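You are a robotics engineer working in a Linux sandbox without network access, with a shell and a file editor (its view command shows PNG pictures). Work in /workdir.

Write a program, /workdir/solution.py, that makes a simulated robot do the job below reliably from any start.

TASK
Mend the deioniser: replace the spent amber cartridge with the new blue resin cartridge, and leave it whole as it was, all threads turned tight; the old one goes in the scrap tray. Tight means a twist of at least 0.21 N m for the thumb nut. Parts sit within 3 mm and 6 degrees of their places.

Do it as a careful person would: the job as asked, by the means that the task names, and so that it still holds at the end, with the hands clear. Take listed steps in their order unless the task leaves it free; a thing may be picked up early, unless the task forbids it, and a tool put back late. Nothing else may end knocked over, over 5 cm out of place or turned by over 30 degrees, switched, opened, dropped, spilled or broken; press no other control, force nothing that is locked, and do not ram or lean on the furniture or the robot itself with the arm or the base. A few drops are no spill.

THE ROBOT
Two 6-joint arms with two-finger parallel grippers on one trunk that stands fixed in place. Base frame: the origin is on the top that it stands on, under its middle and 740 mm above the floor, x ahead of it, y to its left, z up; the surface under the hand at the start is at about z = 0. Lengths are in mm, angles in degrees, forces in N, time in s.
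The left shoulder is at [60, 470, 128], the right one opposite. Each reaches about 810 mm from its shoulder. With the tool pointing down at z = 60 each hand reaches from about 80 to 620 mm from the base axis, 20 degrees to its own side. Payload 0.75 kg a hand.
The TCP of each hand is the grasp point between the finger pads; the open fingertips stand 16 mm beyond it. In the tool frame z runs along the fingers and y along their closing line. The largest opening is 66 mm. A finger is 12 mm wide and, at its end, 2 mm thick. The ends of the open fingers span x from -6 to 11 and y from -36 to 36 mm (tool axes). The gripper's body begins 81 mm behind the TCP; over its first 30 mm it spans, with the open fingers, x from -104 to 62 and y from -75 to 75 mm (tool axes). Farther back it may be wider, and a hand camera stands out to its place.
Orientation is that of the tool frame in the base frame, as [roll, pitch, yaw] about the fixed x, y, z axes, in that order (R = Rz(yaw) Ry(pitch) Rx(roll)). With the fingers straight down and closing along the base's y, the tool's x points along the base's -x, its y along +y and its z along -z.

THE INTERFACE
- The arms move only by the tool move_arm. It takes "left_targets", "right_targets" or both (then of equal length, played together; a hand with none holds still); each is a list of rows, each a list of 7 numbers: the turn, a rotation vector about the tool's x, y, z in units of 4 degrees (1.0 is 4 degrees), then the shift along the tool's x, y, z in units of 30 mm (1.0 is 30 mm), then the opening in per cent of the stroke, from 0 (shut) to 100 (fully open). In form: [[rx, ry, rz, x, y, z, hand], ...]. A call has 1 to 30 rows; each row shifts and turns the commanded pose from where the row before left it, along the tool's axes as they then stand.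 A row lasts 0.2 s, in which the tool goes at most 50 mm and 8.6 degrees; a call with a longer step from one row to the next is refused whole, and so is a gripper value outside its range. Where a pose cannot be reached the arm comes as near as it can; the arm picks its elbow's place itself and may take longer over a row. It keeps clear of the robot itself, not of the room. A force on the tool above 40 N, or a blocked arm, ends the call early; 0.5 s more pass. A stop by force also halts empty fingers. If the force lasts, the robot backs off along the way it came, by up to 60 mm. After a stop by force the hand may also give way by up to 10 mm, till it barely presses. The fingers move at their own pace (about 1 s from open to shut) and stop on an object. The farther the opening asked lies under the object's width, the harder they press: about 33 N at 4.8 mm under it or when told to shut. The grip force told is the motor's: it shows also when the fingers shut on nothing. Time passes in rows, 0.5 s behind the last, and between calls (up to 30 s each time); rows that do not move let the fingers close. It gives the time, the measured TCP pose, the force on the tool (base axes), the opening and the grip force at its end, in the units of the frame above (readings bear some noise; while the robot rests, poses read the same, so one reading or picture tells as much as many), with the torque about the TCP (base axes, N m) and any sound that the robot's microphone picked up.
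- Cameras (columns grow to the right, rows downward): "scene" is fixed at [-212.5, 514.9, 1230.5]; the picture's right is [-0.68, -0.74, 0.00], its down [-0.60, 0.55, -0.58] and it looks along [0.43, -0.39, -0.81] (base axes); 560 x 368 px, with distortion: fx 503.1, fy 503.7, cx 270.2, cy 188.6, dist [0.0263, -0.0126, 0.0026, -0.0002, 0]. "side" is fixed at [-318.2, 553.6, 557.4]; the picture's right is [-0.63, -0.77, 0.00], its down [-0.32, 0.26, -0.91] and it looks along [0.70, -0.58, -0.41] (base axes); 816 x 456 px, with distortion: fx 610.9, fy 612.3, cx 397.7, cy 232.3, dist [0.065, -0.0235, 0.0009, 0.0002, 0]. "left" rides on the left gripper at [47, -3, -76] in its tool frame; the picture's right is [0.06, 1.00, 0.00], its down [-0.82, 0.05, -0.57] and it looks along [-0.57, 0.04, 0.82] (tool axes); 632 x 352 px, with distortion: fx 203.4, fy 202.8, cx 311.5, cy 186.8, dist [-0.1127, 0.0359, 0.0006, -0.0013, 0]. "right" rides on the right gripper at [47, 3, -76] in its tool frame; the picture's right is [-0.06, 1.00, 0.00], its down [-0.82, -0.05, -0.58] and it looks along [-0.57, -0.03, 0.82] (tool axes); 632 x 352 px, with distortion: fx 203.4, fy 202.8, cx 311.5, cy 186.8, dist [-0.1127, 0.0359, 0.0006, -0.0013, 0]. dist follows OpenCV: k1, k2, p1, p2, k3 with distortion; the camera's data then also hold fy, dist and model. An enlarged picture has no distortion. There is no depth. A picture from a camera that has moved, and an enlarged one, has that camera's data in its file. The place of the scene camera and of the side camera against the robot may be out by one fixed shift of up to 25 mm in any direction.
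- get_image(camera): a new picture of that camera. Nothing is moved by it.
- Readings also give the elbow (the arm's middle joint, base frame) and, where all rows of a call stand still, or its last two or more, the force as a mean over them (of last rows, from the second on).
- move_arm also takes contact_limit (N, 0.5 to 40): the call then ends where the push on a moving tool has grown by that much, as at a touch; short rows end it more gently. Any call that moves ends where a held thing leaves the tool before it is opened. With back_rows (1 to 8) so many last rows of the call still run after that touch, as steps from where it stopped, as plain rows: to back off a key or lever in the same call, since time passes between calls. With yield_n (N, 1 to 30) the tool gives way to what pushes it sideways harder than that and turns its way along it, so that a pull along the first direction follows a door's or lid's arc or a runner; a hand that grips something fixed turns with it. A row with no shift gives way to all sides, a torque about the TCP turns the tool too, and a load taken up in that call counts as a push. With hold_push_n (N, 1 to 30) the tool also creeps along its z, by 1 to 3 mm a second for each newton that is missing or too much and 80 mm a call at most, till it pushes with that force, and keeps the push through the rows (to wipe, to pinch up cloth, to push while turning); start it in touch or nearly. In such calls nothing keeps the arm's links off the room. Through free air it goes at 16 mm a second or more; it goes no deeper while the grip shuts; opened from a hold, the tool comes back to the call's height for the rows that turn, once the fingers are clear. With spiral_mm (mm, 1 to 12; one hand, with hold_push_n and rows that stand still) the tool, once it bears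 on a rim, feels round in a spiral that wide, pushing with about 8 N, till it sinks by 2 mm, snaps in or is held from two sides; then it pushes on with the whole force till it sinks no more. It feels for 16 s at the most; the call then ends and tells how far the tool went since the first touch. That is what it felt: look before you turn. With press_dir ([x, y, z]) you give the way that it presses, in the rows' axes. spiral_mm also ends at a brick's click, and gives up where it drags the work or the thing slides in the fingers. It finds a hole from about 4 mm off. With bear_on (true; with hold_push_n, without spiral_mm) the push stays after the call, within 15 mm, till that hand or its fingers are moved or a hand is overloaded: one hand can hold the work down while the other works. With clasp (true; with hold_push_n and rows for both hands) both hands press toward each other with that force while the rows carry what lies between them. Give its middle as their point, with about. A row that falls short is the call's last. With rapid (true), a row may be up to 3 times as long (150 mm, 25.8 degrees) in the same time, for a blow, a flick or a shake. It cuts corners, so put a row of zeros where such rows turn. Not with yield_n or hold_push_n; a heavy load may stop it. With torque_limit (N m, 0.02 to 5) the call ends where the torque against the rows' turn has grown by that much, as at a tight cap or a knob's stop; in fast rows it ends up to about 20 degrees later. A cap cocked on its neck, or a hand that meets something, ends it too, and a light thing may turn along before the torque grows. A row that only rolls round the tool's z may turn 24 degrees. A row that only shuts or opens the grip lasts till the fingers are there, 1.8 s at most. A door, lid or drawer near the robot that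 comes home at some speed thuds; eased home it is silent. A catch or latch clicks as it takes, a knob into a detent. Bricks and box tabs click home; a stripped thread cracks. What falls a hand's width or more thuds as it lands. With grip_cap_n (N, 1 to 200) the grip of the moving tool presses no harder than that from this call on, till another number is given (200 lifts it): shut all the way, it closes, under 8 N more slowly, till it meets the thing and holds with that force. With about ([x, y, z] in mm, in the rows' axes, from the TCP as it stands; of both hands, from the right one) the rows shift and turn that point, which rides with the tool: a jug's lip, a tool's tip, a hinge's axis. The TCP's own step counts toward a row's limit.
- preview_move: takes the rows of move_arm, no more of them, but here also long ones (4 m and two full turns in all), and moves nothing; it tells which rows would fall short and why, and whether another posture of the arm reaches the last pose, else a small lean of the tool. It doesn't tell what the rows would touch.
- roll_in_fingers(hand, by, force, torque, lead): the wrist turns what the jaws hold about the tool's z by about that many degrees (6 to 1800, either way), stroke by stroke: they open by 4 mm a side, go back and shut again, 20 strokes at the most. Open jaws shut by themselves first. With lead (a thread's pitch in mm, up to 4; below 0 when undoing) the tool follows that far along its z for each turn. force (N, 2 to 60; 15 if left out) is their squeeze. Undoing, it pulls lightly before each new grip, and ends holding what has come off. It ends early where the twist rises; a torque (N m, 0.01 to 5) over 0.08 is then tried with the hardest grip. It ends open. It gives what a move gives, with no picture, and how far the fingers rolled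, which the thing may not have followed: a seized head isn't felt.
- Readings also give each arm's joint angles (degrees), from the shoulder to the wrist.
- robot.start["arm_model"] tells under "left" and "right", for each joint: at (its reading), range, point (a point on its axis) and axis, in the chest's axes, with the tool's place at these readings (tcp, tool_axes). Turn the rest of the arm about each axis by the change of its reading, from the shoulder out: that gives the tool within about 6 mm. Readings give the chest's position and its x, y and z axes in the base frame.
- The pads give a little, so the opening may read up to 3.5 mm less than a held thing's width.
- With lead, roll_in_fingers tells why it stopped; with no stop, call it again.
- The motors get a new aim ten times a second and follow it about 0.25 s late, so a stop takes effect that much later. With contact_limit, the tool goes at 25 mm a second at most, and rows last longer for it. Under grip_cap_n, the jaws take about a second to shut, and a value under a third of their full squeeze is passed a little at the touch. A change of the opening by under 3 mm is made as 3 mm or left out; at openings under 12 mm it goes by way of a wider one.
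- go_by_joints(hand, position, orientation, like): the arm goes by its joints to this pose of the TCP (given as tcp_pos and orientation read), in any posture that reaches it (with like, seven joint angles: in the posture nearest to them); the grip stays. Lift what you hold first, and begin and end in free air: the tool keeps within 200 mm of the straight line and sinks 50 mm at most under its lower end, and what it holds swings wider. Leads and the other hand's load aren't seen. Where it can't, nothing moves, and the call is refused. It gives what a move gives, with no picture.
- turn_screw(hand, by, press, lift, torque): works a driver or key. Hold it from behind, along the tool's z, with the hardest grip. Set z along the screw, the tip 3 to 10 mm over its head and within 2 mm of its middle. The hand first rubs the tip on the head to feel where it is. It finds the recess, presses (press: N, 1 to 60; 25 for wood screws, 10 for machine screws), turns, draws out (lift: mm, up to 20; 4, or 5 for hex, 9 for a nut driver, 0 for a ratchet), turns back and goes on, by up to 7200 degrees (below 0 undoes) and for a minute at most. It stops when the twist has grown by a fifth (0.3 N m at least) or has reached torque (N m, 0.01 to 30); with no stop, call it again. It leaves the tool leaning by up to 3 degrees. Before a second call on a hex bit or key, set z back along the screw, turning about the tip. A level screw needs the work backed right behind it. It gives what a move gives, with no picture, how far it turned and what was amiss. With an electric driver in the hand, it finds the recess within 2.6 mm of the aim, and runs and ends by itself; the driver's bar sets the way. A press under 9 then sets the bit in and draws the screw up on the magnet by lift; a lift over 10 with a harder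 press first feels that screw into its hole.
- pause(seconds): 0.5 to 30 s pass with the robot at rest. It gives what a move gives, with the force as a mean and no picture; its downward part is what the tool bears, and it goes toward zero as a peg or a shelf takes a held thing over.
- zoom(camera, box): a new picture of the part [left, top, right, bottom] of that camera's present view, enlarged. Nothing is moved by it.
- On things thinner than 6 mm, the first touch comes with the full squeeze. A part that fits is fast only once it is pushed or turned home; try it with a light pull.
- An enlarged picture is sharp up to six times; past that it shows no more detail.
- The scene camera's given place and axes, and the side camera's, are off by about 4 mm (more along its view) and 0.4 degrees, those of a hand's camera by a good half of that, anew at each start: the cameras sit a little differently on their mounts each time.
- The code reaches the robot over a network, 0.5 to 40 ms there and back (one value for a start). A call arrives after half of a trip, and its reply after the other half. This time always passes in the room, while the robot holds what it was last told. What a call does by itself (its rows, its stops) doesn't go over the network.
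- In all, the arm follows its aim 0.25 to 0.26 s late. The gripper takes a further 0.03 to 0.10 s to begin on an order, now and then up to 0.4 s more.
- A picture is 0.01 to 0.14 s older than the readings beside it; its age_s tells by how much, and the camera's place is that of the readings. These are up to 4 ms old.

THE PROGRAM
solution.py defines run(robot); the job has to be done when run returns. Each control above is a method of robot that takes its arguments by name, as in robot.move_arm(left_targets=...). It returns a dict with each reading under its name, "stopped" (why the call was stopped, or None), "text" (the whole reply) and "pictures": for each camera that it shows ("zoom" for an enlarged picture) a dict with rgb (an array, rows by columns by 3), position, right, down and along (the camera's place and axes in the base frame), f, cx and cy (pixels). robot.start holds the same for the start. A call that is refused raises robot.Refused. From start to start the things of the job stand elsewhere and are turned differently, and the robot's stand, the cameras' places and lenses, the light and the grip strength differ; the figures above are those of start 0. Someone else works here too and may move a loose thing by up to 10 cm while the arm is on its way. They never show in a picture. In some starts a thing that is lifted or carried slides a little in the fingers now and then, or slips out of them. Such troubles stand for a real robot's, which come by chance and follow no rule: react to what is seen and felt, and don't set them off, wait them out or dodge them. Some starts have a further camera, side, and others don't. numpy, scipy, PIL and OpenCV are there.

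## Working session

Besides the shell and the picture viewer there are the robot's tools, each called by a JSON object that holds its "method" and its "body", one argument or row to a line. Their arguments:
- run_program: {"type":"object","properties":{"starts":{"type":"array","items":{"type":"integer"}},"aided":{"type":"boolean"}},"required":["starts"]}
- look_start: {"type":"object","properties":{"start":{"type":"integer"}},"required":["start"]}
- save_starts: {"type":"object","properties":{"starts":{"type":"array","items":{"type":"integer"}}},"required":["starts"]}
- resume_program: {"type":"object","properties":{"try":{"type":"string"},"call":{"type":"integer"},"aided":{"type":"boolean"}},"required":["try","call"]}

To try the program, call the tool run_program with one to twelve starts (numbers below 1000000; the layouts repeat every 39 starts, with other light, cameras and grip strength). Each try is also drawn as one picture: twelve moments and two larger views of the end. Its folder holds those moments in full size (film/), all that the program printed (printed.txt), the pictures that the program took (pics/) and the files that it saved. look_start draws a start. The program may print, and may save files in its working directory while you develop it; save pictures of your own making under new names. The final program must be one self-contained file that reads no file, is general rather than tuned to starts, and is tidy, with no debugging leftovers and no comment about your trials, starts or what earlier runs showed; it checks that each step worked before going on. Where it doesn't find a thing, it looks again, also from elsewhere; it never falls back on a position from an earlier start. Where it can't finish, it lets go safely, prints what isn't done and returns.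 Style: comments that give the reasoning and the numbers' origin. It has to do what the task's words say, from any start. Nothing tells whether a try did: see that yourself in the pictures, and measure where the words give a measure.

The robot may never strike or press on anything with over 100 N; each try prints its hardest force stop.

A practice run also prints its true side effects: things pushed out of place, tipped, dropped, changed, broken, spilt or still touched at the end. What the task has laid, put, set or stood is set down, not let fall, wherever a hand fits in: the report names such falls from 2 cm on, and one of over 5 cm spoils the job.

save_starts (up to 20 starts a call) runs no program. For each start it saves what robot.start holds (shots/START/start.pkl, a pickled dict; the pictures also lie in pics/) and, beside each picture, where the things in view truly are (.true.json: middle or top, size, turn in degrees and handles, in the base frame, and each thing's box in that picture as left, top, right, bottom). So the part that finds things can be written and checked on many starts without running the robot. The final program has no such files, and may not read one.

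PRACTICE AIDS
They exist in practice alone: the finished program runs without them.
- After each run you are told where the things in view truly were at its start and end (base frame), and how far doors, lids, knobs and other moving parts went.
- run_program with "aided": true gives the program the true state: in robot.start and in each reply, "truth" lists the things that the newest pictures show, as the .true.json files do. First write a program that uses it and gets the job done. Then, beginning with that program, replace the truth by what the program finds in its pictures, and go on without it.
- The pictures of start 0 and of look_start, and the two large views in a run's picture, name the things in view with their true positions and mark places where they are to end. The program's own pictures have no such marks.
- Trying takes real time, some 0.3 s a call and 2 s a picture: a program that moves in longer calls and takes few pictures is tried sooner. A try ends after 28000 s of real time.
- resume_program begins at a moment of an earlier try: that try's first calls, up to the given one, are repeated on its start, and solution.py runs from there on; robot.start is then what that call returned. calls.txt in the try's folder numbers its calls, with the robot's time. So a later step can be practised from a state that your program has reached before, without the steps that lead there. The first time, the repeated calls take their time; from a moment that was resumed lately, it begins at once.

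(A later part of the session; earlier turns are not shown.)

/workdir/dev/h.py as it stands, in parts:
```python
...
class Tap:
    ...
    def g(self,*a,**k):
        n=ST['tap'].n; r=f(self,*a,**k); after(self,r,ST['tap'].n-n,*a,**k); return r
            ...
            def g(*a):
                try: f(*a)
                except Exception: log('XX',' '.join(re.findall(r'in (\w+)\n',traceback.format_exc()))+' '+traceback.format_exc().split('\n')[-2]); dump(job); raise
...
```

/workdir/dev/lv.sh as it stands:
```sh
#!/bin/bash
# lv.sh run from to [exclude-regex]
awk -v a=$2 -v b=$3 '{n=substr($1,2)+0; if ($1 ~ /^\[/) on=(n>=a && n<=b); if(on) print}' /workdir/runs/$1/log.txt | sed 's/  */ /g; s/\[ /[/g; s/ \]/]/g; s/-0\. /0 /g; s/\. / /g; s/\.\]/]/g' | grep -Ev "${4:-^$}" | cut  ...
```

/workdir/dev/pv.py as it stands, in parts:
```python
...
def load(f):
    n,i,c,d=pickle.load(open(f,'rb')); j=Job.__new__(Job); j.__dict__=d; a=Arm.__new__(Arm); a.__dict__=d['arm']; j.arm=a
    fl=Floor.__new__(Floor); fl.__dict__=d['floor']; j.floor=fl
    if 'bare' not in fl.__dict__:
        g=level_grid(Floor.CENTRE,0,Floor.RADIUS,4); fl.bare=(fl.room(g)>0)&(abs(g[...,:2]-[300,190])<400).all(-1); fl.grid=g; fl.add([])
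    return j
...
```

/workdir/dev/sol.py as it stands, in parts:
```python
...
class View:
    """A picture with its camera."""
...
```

{"method": "resume_program", "body": {
  "try": "075_start120",
  "call": 20,
  "aided": true
}}

```text
start 120: the program ran to its end; ended at 304 s after 207 calls; force stops 0; side effects: none; picture: runs/077_start120/film.png
truly, at the start (base frame, mm): deioniser base middle [286.0, 176.0, 67.0], turned -52.0 degrees; carbon cartridge middle [250.0, 222.0, 64.0], turned -52.0 degrees; blue resin cartridge middle [405.0, 391.0, 42.0], turned -1.0 degrees; fine filter cartridge middle [321.0, 130.0, 64.0], turned -52.0 degrees; deioniser head middle [286.0, 176.0, 105.0], turned -52.0 degrees; pressure sleeve middle [224.0, 255.0, 118.0], turned -52.0 degrees; pressure sleeve middle [347.0, 97.0, 118.0], turned -52.0 degrees; thumb nut middle [224.0, 255.0, 131.0], turned -52.0 degrees; thumb nut middle [347.0, 97.0, 131.0], turned -52.0 degrees; spent amber cartridge middle [286.0, 176.0, 64.0], turned -52.0 degrees; spent tray top [177.0, -56.0, 4.0], turned 121.0 degrees; sonde body middle [340.0, -480.0, 38.0], turned -90.0 degrees; battery middle [248.0, -355.0, 30.0], turned -90.0 degrees; sealing ring middle [215.0, -480.0, 16.0], turned -90.0 degrees; battery middle [202.0, -355.0, 30.0], turned -90.0 degrees; seal rest middle [215.0, -480.0, 7.0], turned -90.0 degrees
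truly, at the end (base frame, mm): deioniser base middle [286.0, 176.0, 67.0], turned -52.0 degrees; carbon cartridge middle [250.0, 222.0, 64.0], turned -52.0 degrees; blue resin cartridge middle [405.0, 391.0, 42.0], turned -1.0 degrees; fine filter cartridge middle [321.0, 130.0, 64.0], turned -52.0 degrees; deioniser head middle [285.0, 176.0, 105.0], turned -52.0 degrees; pressure sleeve middle [224.0, 255.0, 118.0], turned -52.0 degrees; pressure sleeve middle [347.0, 97.0, 118.0], turned -52.0 degrees; thumb nut middle [302.0, 328.0, 8.0], turned 161.0 degrees; thumb nut middle [347.0, 269.0, 8.0], turned 156.0 degrees; spent amber cartridge middle [286.0, 176.0, 64.0], turned -52.0 degrees; spent tray top [177.0, -56.0, 4.0], turned 121.0 degrees; leaflet middle [549.0, 106.0, 133.0], turned -85.0 degrees; sonde body middle [340.0, -480.0, 38.0], turned -90.0 degrees; battery middle [248.0, -355.0, 30.0], turned -90.0 degrees; sealing ring middle [215.0, -480.0, 16.0], turned -90.0 degrees; battery middle [202.0, -355.0, 30.0], turned -90.0 degrees
2@122 3@227 real 291 s cpu 10
```

```bash
cd /workdir && dev/lv.sh 077_start120 20 300 "ex nut|settle|q7 -?[0-9]\.[0-9] " | head -70
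```

```text
[20] == STEP 1 take_off nut 1
[21] travel [234.6 266.8 186.4] roll -138 r 267 err [-0.6 0.4 -3.2 0.8 -0.1 -0.5]
[24] sight [-2.1 -3.2 0.7 0.2 -0.2 0.1] sc 0.95/439 L0.94 True 
[29] plunge 18.5 of 17.3 n2 Fz -0.1 z 143.2
[31] grip 0 200 w 29.0 34.0 dev [-100.2 -0.3 143.2]
[35] roll -136 q7 133.7 M -0.09 F [-1.2 4.5 4.3] dev [-100 1.3 143.9] 
[39] sight [0.1 0.1 0.3 0 -0.1 -0.6] sc 0.79/183 L0.73 True 
[40] grip 0 20 w 29.3 18.8 dev [-99.2 0.6 143.6]
[44] roll -134 q7 133.8 M -0.09 F [1.9 -1.2 1.1] dev [-98.9 0.1 144] 
[48] sight [0.3 -0.3 0.2 0 0 0.2] sc 0.78/185 L0.74 True 
[50] grip 0 20 w 29.3 18.2 dev [-100.7 -0.4 145]
[54] roll -134 q7 133.8 M -0.13 F [-2.4 2.8 3] dev [-100.4 1.2 145.8] 
[58] sight [-0.2 0.1 0.2 0 -0.1 -0.2] sc 0.87/229 L0.85 True 
[59] grip 0 20 w 29.0 18.8 dev [-99.5 1 145.5]
[63] roll -134 q7 132.9 M -0.08 F [3 -2.7 1.6] dev [-98.7 0 146.1] 
[67] sight [-0.3 0.2 0 0 0 0.1] sc 0.88/211 L0.84 True 
[69] grip 0 20 w 28.6 18.9 dev [-100.7 -0.6 147.3]
[73] roll -134 q7 134.2 M -0.10 F [-2.2 4 0.5] dev [-100.6 1.6 148.1] 
[77] sight [0 -0.3 0 0 0 0.2] sc 0.89/232 L0.86 True 
[78] grip 0 20 w 28.4 18.2 dev [-99.6 0.9 148.2]
[82] roll -134 q7 133.2 M -0.09 F [2.1 -1.7 -1.7] dev [-99.4 0.5 149.1] 
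[86] sight [0.3 0.2 0 0 0 -0.1] sc 0.91/221 L0.88 True 
[87] grip 0 20 w 28.6 19.6 dev [-99.4 0.9 149.1]
[91] roll -134 q7 132.6 M -0.05 F [2.5 -3 -3.8] dev [-98.9 0 149.8] 
[95] sight [-0.2 -0.1 0 0 0 -0.1] sc 0.88/213 L0.85 True 
[96] grip 0 20 w 28.6 18.7 dev [-99.4 0.7 150.2]
[100] roll -134 q7 132.5 M -0.14 F [0.4 0.2 0.7] dev [-99.5 0.8 150.7] 
[104] sight [0.1 -0.2 0 0 0 0.1] sc 0.91/222 L0.88 True 
[105] grip 0 20 w 28.6 16.8 dev [-99.9 0.9 151.1]
[109] roll -134 q7 132.9 M -0.03 F [2.5 -3.9 -2.1] dev [-100 0.6 151.5] 
[112] plunge 6.3 of -6.0 n2 Fz -2.7 z 157.9
[114] hold nut 1 [0.1 0.2 19.6] [0.7 -0.6] True
[115] travel [308.2 338.2 39.6] roll 72 r 280 err [-2.2 1.3 -3.3 0.9 0.4 -0.7]
[116] hold nut 1 [0 0.2 19.4] [0.8 -0.6] True
[119] plunge 7.6 of 14.4 n2 Fz 7.3 z 20.2
[122] == STEP 2 take_off nut 2
[124] travel [357 106.9 186.4] roll -135 r 468 err [2 0.6 -0.5 -0.3 0.4 -0.1]
[127] sight [1.6 1.3 1.5 -0.1 -0.1 0.5] sc 0.95/495 L0.94 True 
[133] plunge 16.4 of 17.0 n2 Fz 1.5 z 145.1
[135] grip 0 200 w 29.0 32.9 dev [100.8 1.1 144.6]
[139] roll -136 q7 133.1 M -0.07 F [0.2 1 0.1] dev [100.9 0.4 145.7] 
[143] sight [0.2 0 0.4 0 0 -0.2] sc 0.93/168 L0.92 True 
[144] grip 0 20 w 29.3 18.6 dev [101.1 1.3 145.3]
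[148] roll -135 q7 133.6 M -0.14 F [2.1 -2.6 -0.3] dev [101.3 0.2 146.1] 
[152] sight [-0.3 0.2 0.2 0 0 -0.3] sc 0.93/177 L0.89 True 
[153] grip 0 20 w 29.0 19.1 dev [101 1.3 145.8]
[157] roll -134 q7 132.9 M -0.07 F [1.1 0.5 0.2] dev [101.3 0.5 147] 
[161] sight [0.4 -0.3 0.1 0 0 -0.1] sc 0.95/183 L0.92 True 
[162] grip 0 20 w 28.6 19.2 dev [100.8 1.5 147.1]
[166] roll -134 q7 131.8 M -0.10 F [2.3 -4 0.2] dev [101 0.5 148.1] 
[170] sight [-0.1 0.2 0.1 0 0 0.1] sc 0.94/179 L0.90 True 
[171] grip 0 20 w 28.6 18.1 dev [100.7 1.1 148]
[175] roll -134 q7 132.4 M -0.13 F [-0.1 -0.8 0.1] dev [100.7 0.7 148.8] 
[179] sight [0 -0.1 0.1 0 0 0] sc 0.93/209 L0.89 True 
[180] grip 0 20 w 28.6 18.3 dev [100.8 1.3 148.9]
[184] roll -134 q7 132.4 M -0.09 F [2.2 -1.4 0.3] dev [100.9 0.6 150] 
[188] sight [0 0 0.1 0 0 0.2] sc 0.94/181 L0.91 True 
[189] grip 0 20 w 28.6 17.7 dev [100.3 0.3 150.1]
[193] roll -134 q7 133.2 M -0.09 F [-0.7 0.9 0.5] dev [100.2 0.9 150.9] 
[197] sight [0.1 0 0 0 0 0.1] sc 0.94/183 L0.89 True 
[198] grip 0 20 w 28.8 17.8 dev [99.8 0.2 151.3]
[202] roll -134 q7 132.4 M -0.10 F [-0.8 -0.1 0.4] dev [100 1.1 152.2] 
[206] sight [-0.1 0.2 0.1 0 0 -0.2] sc 0.93/207 L0.86 True 
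[207] grip 0 20 w 29.0 17.9 dev [100.2 0.3 152.5]
[211] roll -134 q7 132.3 M -0.10 F [-0.3 1.2 -0.7] dev [100 1.2 153.5] 
[216] plunge 8.8 of -6.0 n4 Fz -0.1 z 162.3
[218] hold nut 2 [0.6 0.2 21.2] [0.1 0.2] True
[219] travel [356.6 278.3 41.2] roll 77 r 353 err [-2.7 -0.6 0.2 0.3 0.3 -0.4]
[220] hold nut 2 [0.6 0.1 21.2] [0.3 0.2] True
[224] plunge 7.6 of 14.0 n3 Fz 8.1 z 21.5
```

```bash
cd /workdir && echo '{"draw":0}' > dev/cfg.json; ls shots | wc -l; ls shots/5 shots/5/pics 2>/dev/null | head -30
```

```text
39
shots/5:
pics
start.pkl

shots/5/pics:
000_left.json
000_left.png
000_left.true.json
000_right.json
000_right.png
000_right.true.json
000_scene.json
000_scene.png
000_scene.true.json
000_side.json
000_side.png
000_side.true.json
```

{"method": "save_starts", "body": {
  "starts": [200,201,202,203,204,205,206,207,208,209,210,211,212,213,214,215,216,217,218,219]
}}

```text
shots/200: start.pkl, pics/000_scene.true.json, pics/000_right.true.json, pics/000_left.true.json, pics/000_side.true.json
shots/201: start.pkl, pics/000_scene.true.json, pics/000_right.true.json, pics/000_left.true.json, pics/000_side.true.json
shots/202: start.pkl, pics/000_scene.true.json, pics/000_right.true.json, pics/000_left.true.json, pics/000_side.true.json
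shots/203: start.pkl, pics/000_scene.true.json, pics/000_right.true.json, pics/000_left.true.json, pics/000_side.true.json
shots/204: start.pkl, pics/000_scene.true.json, pics/000_right.true.json, pics/000_left.true.json, pics/000_side.true.json
shots/205: start.pkl, pics/000_scene.true.json, pics/000_right.true.json, pics/000_left.true.json, pics/000_side.true.json
shots/206: start.pkl, pics/000_scene.true.json, pics/000_right.true.json, pics/000_left.true.json, pics/000_side.true.json
shots/207: start.pkl, pics/000_scene.true.json, pics/000_right.true.json, pics/000_left.true.json, pics/000_side.true.json
shots/208: start.pkl, pics/000_scene.true.json, pics/000_right.true.json, pics/000_left.true.json, pics/000_side.true.json
shots/209: start.pkl, pics/000_scene.true.json, pics/000_right.true.json, pics/000_left.true.json, pics/000_side.true.json
shots/210: start.pkl, pics/000_scene.true.json, pics/000_right.true.json, pics/000_left.true.json, pics/000_side.true.json
shots/211: start.pkl, pics/000_scene.true.json, pics/000_right.true.json, pics/000_left.true.json, pics/000_side.true.json
shots/212: start.pkl, pics/000_scene.true.json, pics/000_right.true.json, pics/000_left.true.json, pics/000_side.true.json
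shots/213: start.pkl, pics/000_scene.true.json, pics/000_right.true.json, pics/000_left.true.json, pics/000_side.true.json
shots/214: start.pkl, pics/000_scene.true.json, pics/000_right.true.json, pics/000_left.true.json, pics/000_side.true.json
shots/215: start.pkl, pics/000_scene.true.json, pics/000_right.true.json, pics/000_left.true.json, pics/000_side.true.json
shots/216: start.pkl, pics/000_scene.true.json, pics/000_right.true.json, pics/000_left.true.json, pics/000_side.true.json
shots/217: start.pkl, pics/000_scene.true.json, pics/000_right.true.json, pics/000_left.true.json, pics/000_side.true.json
shots/218: start.pkl, pics/000_scene.true.json, pics/000_right.true.json, pics/000_left.true.json, pics/000_side.true.json
shots/219: start.pkl, pics/000_scene.true.json, pics/000_right.true.json, pics/000_left.true.json, pics/000_side.true.json
```

{"method": "save_starts", "body": {
  "starts": [220,221,222,223,224,225,226,227,228,229,230,231,232,233,234,235,236,237,238,239]
}}

```text
shots/220: start.pkl, pics/000_scene.true.json, pics/000_right.true.json, pics/000_left.true.json, pics/000_side.true.json
shots/221: start.pkl, pics/000_scene.true.json, pics/000_right.true.json, pics/000_left.true.json, pics/000_side.true.json
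shots/222: start.pkl, pics/000_scene.true.json, pics/000_right.true.json, pics/000_left.true.json, pics/000_side.true.json
shots/223: start.pkl, pics/000_scene.true.json, pics/000_right.true.json, pics/000_left.true.json, pics/000_side.true.json
shots/224: start.pkl, pics/000_scene.true.json, pics/000_right.true.json, pics/000_left.true.json, pics/000_side.true.json
shots/225: start.pkl, pics/000_scene.true.json, pics/000_right.true.json, pics/000_left.true.json, pics/000_side.true.json
shots/226: start.pkl, pics/000_scene.true.json, pics/000_right.true.json, pics/000_left.true.json, pics/000_side.true.json
shots/227: start.pkl, pics/000_scene.true.json, pics/000_right.true.json, pics/000_left.true.json, pics/000_side.true.json
shots/228: start.pkl, pics/000_scene.true.json, pics/000_right.true.json, pics/000_left.true.json, pics/000_side.true.json
shots/229: start.pkl, pics/000_scene.true.json, pics/000_right.true.json, pics/000_left.true.json, pics/000_side.true.json
shots/230: start.pkl, pics/000_scene.true.json, pics/000_right.true.json, pics/000_left.true.json, pics/000_side.true.json
shots/231: start.pkl, pics/000_scene.true.json, pics/000_right.true.json, pics/000_left.true.json, pics/000_side.true.json
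shots/232: start.pkl, pics/000_scene.true.json, pics/000_right.true.json, pics/000_left.true.json, pics/000_side.true.json
shots/233: start.pkl, pics/000_scene.true.json, pics/000_right.true.json, pics/000_left.true.json, pics/000_side.true.json
shots/234: start.pkl, pics/000_scene.true.json, pics/000_right.true.json, pics/000_left.true.json, pics/000_side.true.json
shots/235: start.pkl, pics/000_scene.true.json, pics/000_right.true.json, pics/000_left.true.json, pics/000_side.true.json
shots/236: start.pkl, pics/000_scene.true.json, pics/000_right.true.json, pics/000_left.true.json, pics/000_side.true.json
shots/237: start.pkl, pics/000_scene.true.json, pics/000_right.true.json, pics/000_left.true.json, pics/000_side.true.json
shots/238: start.pkl, pics/000_scene.true.json, pics/000_right.true.json, pics/000_left.true.json, pics/000_side.true.json
shots/239: start.pkl, pics/000_scene.true.json, pics/000_right.true.json, pics/000_left.true.json, pics/000_side.true.json
```

{"method": "save_starts", "body": {
  "starts": [240,241,242,243,244,245,246,247,248,249,250,251,252,253,254,255,256,257,258,259]
}}

```text
shots/240: start.pkl, pics/000_scene.true.json, pics/000_right.true.json, pics/000_left.true.json, pics/000_side.true.json
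shots/241: start.pkl, pics/000_scene.true.json, pics/000_right.true.json, pics/000_left.true.json, pics/000_side.true.json
shots/242: start.pkl, pics/000_scene.true.json, pics/000_right.true.json, pics/000_left.true.json, pics/000_side.true.json
shots/243: start.pkl, pics/000_scene.true.json, pics/000_right.true.json, pics/000_left.true.json, pics/000_side.true.json
shots/244: start.pkl, pics/000_scene.true.json, pics/000_right.true.json, pics/000_left.true.json, pics/000_side.true.json
shots/245: start.pkl, pics/000_scene.true.json, pics/000_right.true.json, pics/000_left.true.json, pics/000_side.true.json
shots/246: start.pkl, pics/000_scene.true.json, pics/000_right.true.json, pics/000_left.true.json, pics/000_side.true.json
shots/247: start.pkl, pics/000_scene.true.json, pics/000_right.true.json, pics/000_left.true.json, pics/000_side.true.json
shots/248: start.pkl, pics/000_scene.true.json, pics/000_right.true.json, pics/000_left.true.json, pics/000_side.true.json
shots/249: start.pkl, pics/000_scene.true.json, pics/000_right.true.json, pics/000_left.true.json, pics/000_side.true.json
shots/250: start.pkl, pics/000_scene.true.json, pics/000_right.true.json, pics/000_left.true.json, pics/000_side.true.json
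shots/251: start.pkl, pics/000_scene.true.json, pics/000_right.true.json, pics/000_left.true.json, pics/000_side.true.json
shots/252: start.pkl, pics/000_scene.true.json, pics/000_right.true.json, pics/000_left.true.json, pics/000_side.true.json
shots/253: start.pkl, pics/000_scene.true.json, pics/000_right.true.json, pics/000_left.true.json, pics/000_side.true.json
shots/254: start.pkl, pics/000_scene.true.json, pics/000_right.true.json, pics/000_left.true.json, pics/000_side.true.json
shots/255: start.pkl, pics/000_scene.true.json, pics/000_right.true.json, pics/000_left.true.json, pics/000_side.true.json
shots/256: start.pkl, pics/000_scene.true.json, pics/000_right.true.json, pics/000_left.true.json, pics/000_side.true.json
shots/257: start.pkl, pics/000_scene.true.json, pics/000_right.true.json, pics/000_left.true.json, pics/000_side.true.json
shots/258: start.pkl, pics/000_scene.true.json, pics/000_right.true.json, pics/000_left.true.json, pics/000_side.true.json
shots/259: start.pkl, pics/000_scene.true.json, pics/000_right.true.json, pics/000_left.true.json, pics/000_side.true.json
```

{"method": "save_starts", "body": {
  "starts": [260,261,262,263,264,265,266,267,268,269,270,271,272,273,274,275,276,277,278,279]
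}}

```text
shots/260: start.pkl, pics/000_scene.true.json, pics/000_right.true.json, pics/000_left.true.json, pics/000_side.true.json
shots/261: start.pkl, pics/000_scene.true.json, pics/000_right.true.json, pics/000_left.true.json, pics/000_side.true.json
shots/262: start.pkl, pics/000_scene.true.json, pics/000_right.true.json, pics/000_left.true.json, pics/000_side.true.json
shots/263: start.pkl, pics/000_scene.true.json, pics/000_right.true.json, pics/000_left.true.json, pics/000_side.true.json
shots/264: start.pkl, pics/000_scene.true.json, pics/000_right.true.json, pics/000_left.true.json, pics/000_side.true.json
shots/265: start.pkl, pics/000_scene.true.json, pics/000_right.true.json, pics/000_left.true.json, pics/000_side.true.json
shots/266: start.pkl, pics/000_scene.true.json, pics/000_right.true.json, pics/000_left.true.json, pics/000_side.true.json
shots/267: start.pkl, pics/000_scene.true.json, pics/000_right.true.json, pics/000_left.true.json, pics/000_side.true.json
shots/268: start.pkl, pics/000_scene.true.json, pics/000_right.true.json, pics/000_left.true.json, pics/000_side.true.json
shots/269: start.pkl, pics/000_scene.true.json, pics/000_right.true.json, pics/000_left.true.json, pics/000_side.true.json
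shots/270: start.pkl, pics/000_scene.true.json, pics/000_right.true.json, pics/000_left.true.json, pics/000_side.true.json
shots/271: start.pkl, pics/000_scene.true.json, pics/000_right.true.json, pics/000_left.true.json, pics/000_side.true.json
shots/272: start.pkl, pics/000_scene.true.json, pics/000_right.true.json, pics/000_left.true.json, pics/000_side.true.json
shots/273: start.pkl, pics/000_scene.true.json, pics/000_right.true.json, pics/000_left.true.json, pics/000_side.true.json
shots/274: start.pkl, pics/000_scene.true.json, pics/000_right.true.json, pics/000_left.true.json, pics/000_side.true.json
shots/275: start.pkl, pics/000_scene.true.json, pics/000_right.true.json, pics/000_left.true.json, pics/000_side.true.json
shots/276: start.pkl, pics/000_scene.true.json, pics/000_right.true.json, pics/000_left.true.json, pics/000_side.true.json
shots/277: start.pkl, pics/000_scene.true.json, pics/000_right.true.json, pics/000_left.true.json, pics/000_side.true.json
shots/278: start.pkl, pics/000_scene.true.json, pics/000_right.true.json, pics/000_left.true.json, pics/000_side.true.json
shots/279: start.pkl, pics/000_scene.true.json, pics/000_right.true.json, pics/000_left.true.json, pics/000_side.true.json
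```

{"method": "save_starts", "body": {
  "starts": [280,281,282,283,284,285,286,287,288,289,290,291,292,293,294,295,296,297,298,299]
}}

```text
shots/280: start.pkl, pics/000_scene.true.json, pics/000_right.true.json, pics/000_left.true.json, pics/000_side.true.json
shots/281: start.pkl, pics/000_scene.true.json, pics/000_right.true.json, pics/000_left.true.json, pics/000_side.true.json
shots/282: start.pkl, pics/000_scene.true.json, pics/000_right.true.json, pics/000_left.true.json, pics/000_side.true.json
shots/283: start.pkl, pics/000_scene.true.json, pics/000_right.true.json, pics/000_left.true.json, pics/000_side.true.json
shots/284: start.pkl, pics/000_scene.true.json, pics/000_right.true.json, pics/000_left.true.json, pics/000_side.true.json
shots/285: start.pkl, pics/000_scene.true.json, pics/000_right.true.json, pics/000_left.true.json, pics/000_side.true.json
shots/286: start.pkl, pics/000_scene.true.json, pics/000_right.true.json, pics/000_left.true.json, pics/000_side.true.json
shots/287: start.pkl, pics/000_scene.true.json, pics/000_right.true.json, pics/000_left.true.json, pics/000_side.true.json
shots/288: start.pkl, pics/000_scene.true.json, pics/000_right.true.json, pics/000_left.true.json, pics/000_side.true.json
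shots/289: start.pkl, pics/000_scene.true.json, pics/000_right.true.json, pics/000_left.true.json, pics/000_side.true.json
shots/290: start.pkl, pics/000_scene.true.json, pics/000_right.true.json, pics/000_left.true.json, pics/000_side.true.json
shots/291: start.pkl, pics/000_scene.true.json, pics/000_right.true.json, pics/000_left.true.json, pics/000_side.true.json
shots/292: start.pkl, pics/000_scene.true.json, pics/000_right.true.json, pics/000_left.true.json, pics/000_side.true.json
shots/293: start.pkl, pics/000_scene.true.json, pics/000_right.true.json, pics/000_left.true.json, pics/000_side.true.json
shots/294: start.pkl, pics/000_scene.true.json, pics/000_right.true.json, pics/000_left.true.json, pics/000_side.true.json
shots/295: start.pkl, pics/000_scene.true.json, pics/000_right.true.json, pics/000_left.true.json, pics/000_side.true.json
shots/296: start.pkl, pics/000_scene.true.json, pics/000_right.true.json, pics/000_left.true.json, pics/000_side.true.json
shots/297: start.pkl, pics/000_scene.true.json, pics/000_right.true.json, pics/000_left.true.json, pics/000_side.true.json
shots/298: start.pkl, pics/000_scene.true.json, pics/000_right.true.json, pics/000_left.true.json, pics/000_side.true.json
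shots/299: start.pkl, pics/000_scene.true.json, pics/000_right.true.json, pics/000_left.true.json, pics/000_side.true.json
```

```bash
cd /workdir/dev && cat > t18.py <<'E'
from pv import *
np.set_printoptions(precision=2)
R=[]
for s in list(range(39))+list(range(200,300)):
    p=pickle.load(open(f'/workdir/shots/{s}/start.pkl','rb'))['pictures']['left']
    rgb=np.asarray(p['rgb'],float); v=View(p); g=v.grey; h=g/g.mean()
    L=rgb.mean(2)/g.mean()
    hp=L-cv2.GaussianBlur(L,(0,0),1.5); tab=(abs(v.image[...,0]-1)<.15)
    grain=np.median(abs(hp[tab]))*1000
    gr=np.hypot(*np.gradient(cv2.GaussianBlur(L,(0,0),.5))); rng=cv2.dilate(L,np.ones((9,9)))-cv2.erode(L,np.ones((9,9)))
    k=(rng>.55)&(gr>=cv2.dilate(gr,np.ones((3,3))))&(gr>.06); sharp=np.median(gr[k]/rng[k])
    dark=np.median(L[300:,:60]); sat=(rgb.max(2)>=254).mean()
    R.append((s,g.mean(),h[0]-h[2],h[1]-1,grain,sharp,dark,sat,p['f']))
R=np.array(R)
for i,n in enumerate('level warm green grain sharp dark sat f'.split(),1):
    o=np.argsort(R[:,i]); print(n,'med %.2f'%np.median(R[:,i]),'low',*['%d:%.2f'%(R[k,0],R[k,i]) for k in o[:4]],' high',*['%d:%.2f'%(R[k,0],R[k,i]) for k in o[::-1][:4]])
E
python t18.py
```

```text
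level med 162.00 low 3:131.00 241:133.33 269:133.67 31:135.00  high 277:216.00 201:215.67 260:215.00 270:214.00
warm med 0.10 low 38:-0.09 289:-0.03 253:-0.03 23:-0.01  high 257:0.28 18:0.26 251:0.25 233:0.24
green med 0.00 low 282:-0.02 257:-0.02 277:-0.01 262:-0.01  high 221:0.02 264:0.02 245:0.02 38:0.02
grain med 5.82 low 234:2.94 214:3.08 208:3.14 232:3.23  high 283:11.96 205:11.67 271:11.55 252:11.25
sharp med 0.34 low 235:0.29 286:0.29 38:0.29 293:0.29  high 272:0.38 287:0.37 229:0.37 33:0.37
dark med 0.21 low 9:0.17 37:0.17 34:0.17 202:0.17  high 296:0.28 228:0.27 207:0.27 275:0.27
sat med 0.00 low 0:0.00 1:0.00 2:0.00 3:0.00  high 260:0.11 220:0.10 277:0.10 272:0.10
f med 203.40 low 0:203.40 1:203.40 2:203.40 3:203.40  high 299:203.40 298:203.40 297:203.40 296:203.40
```

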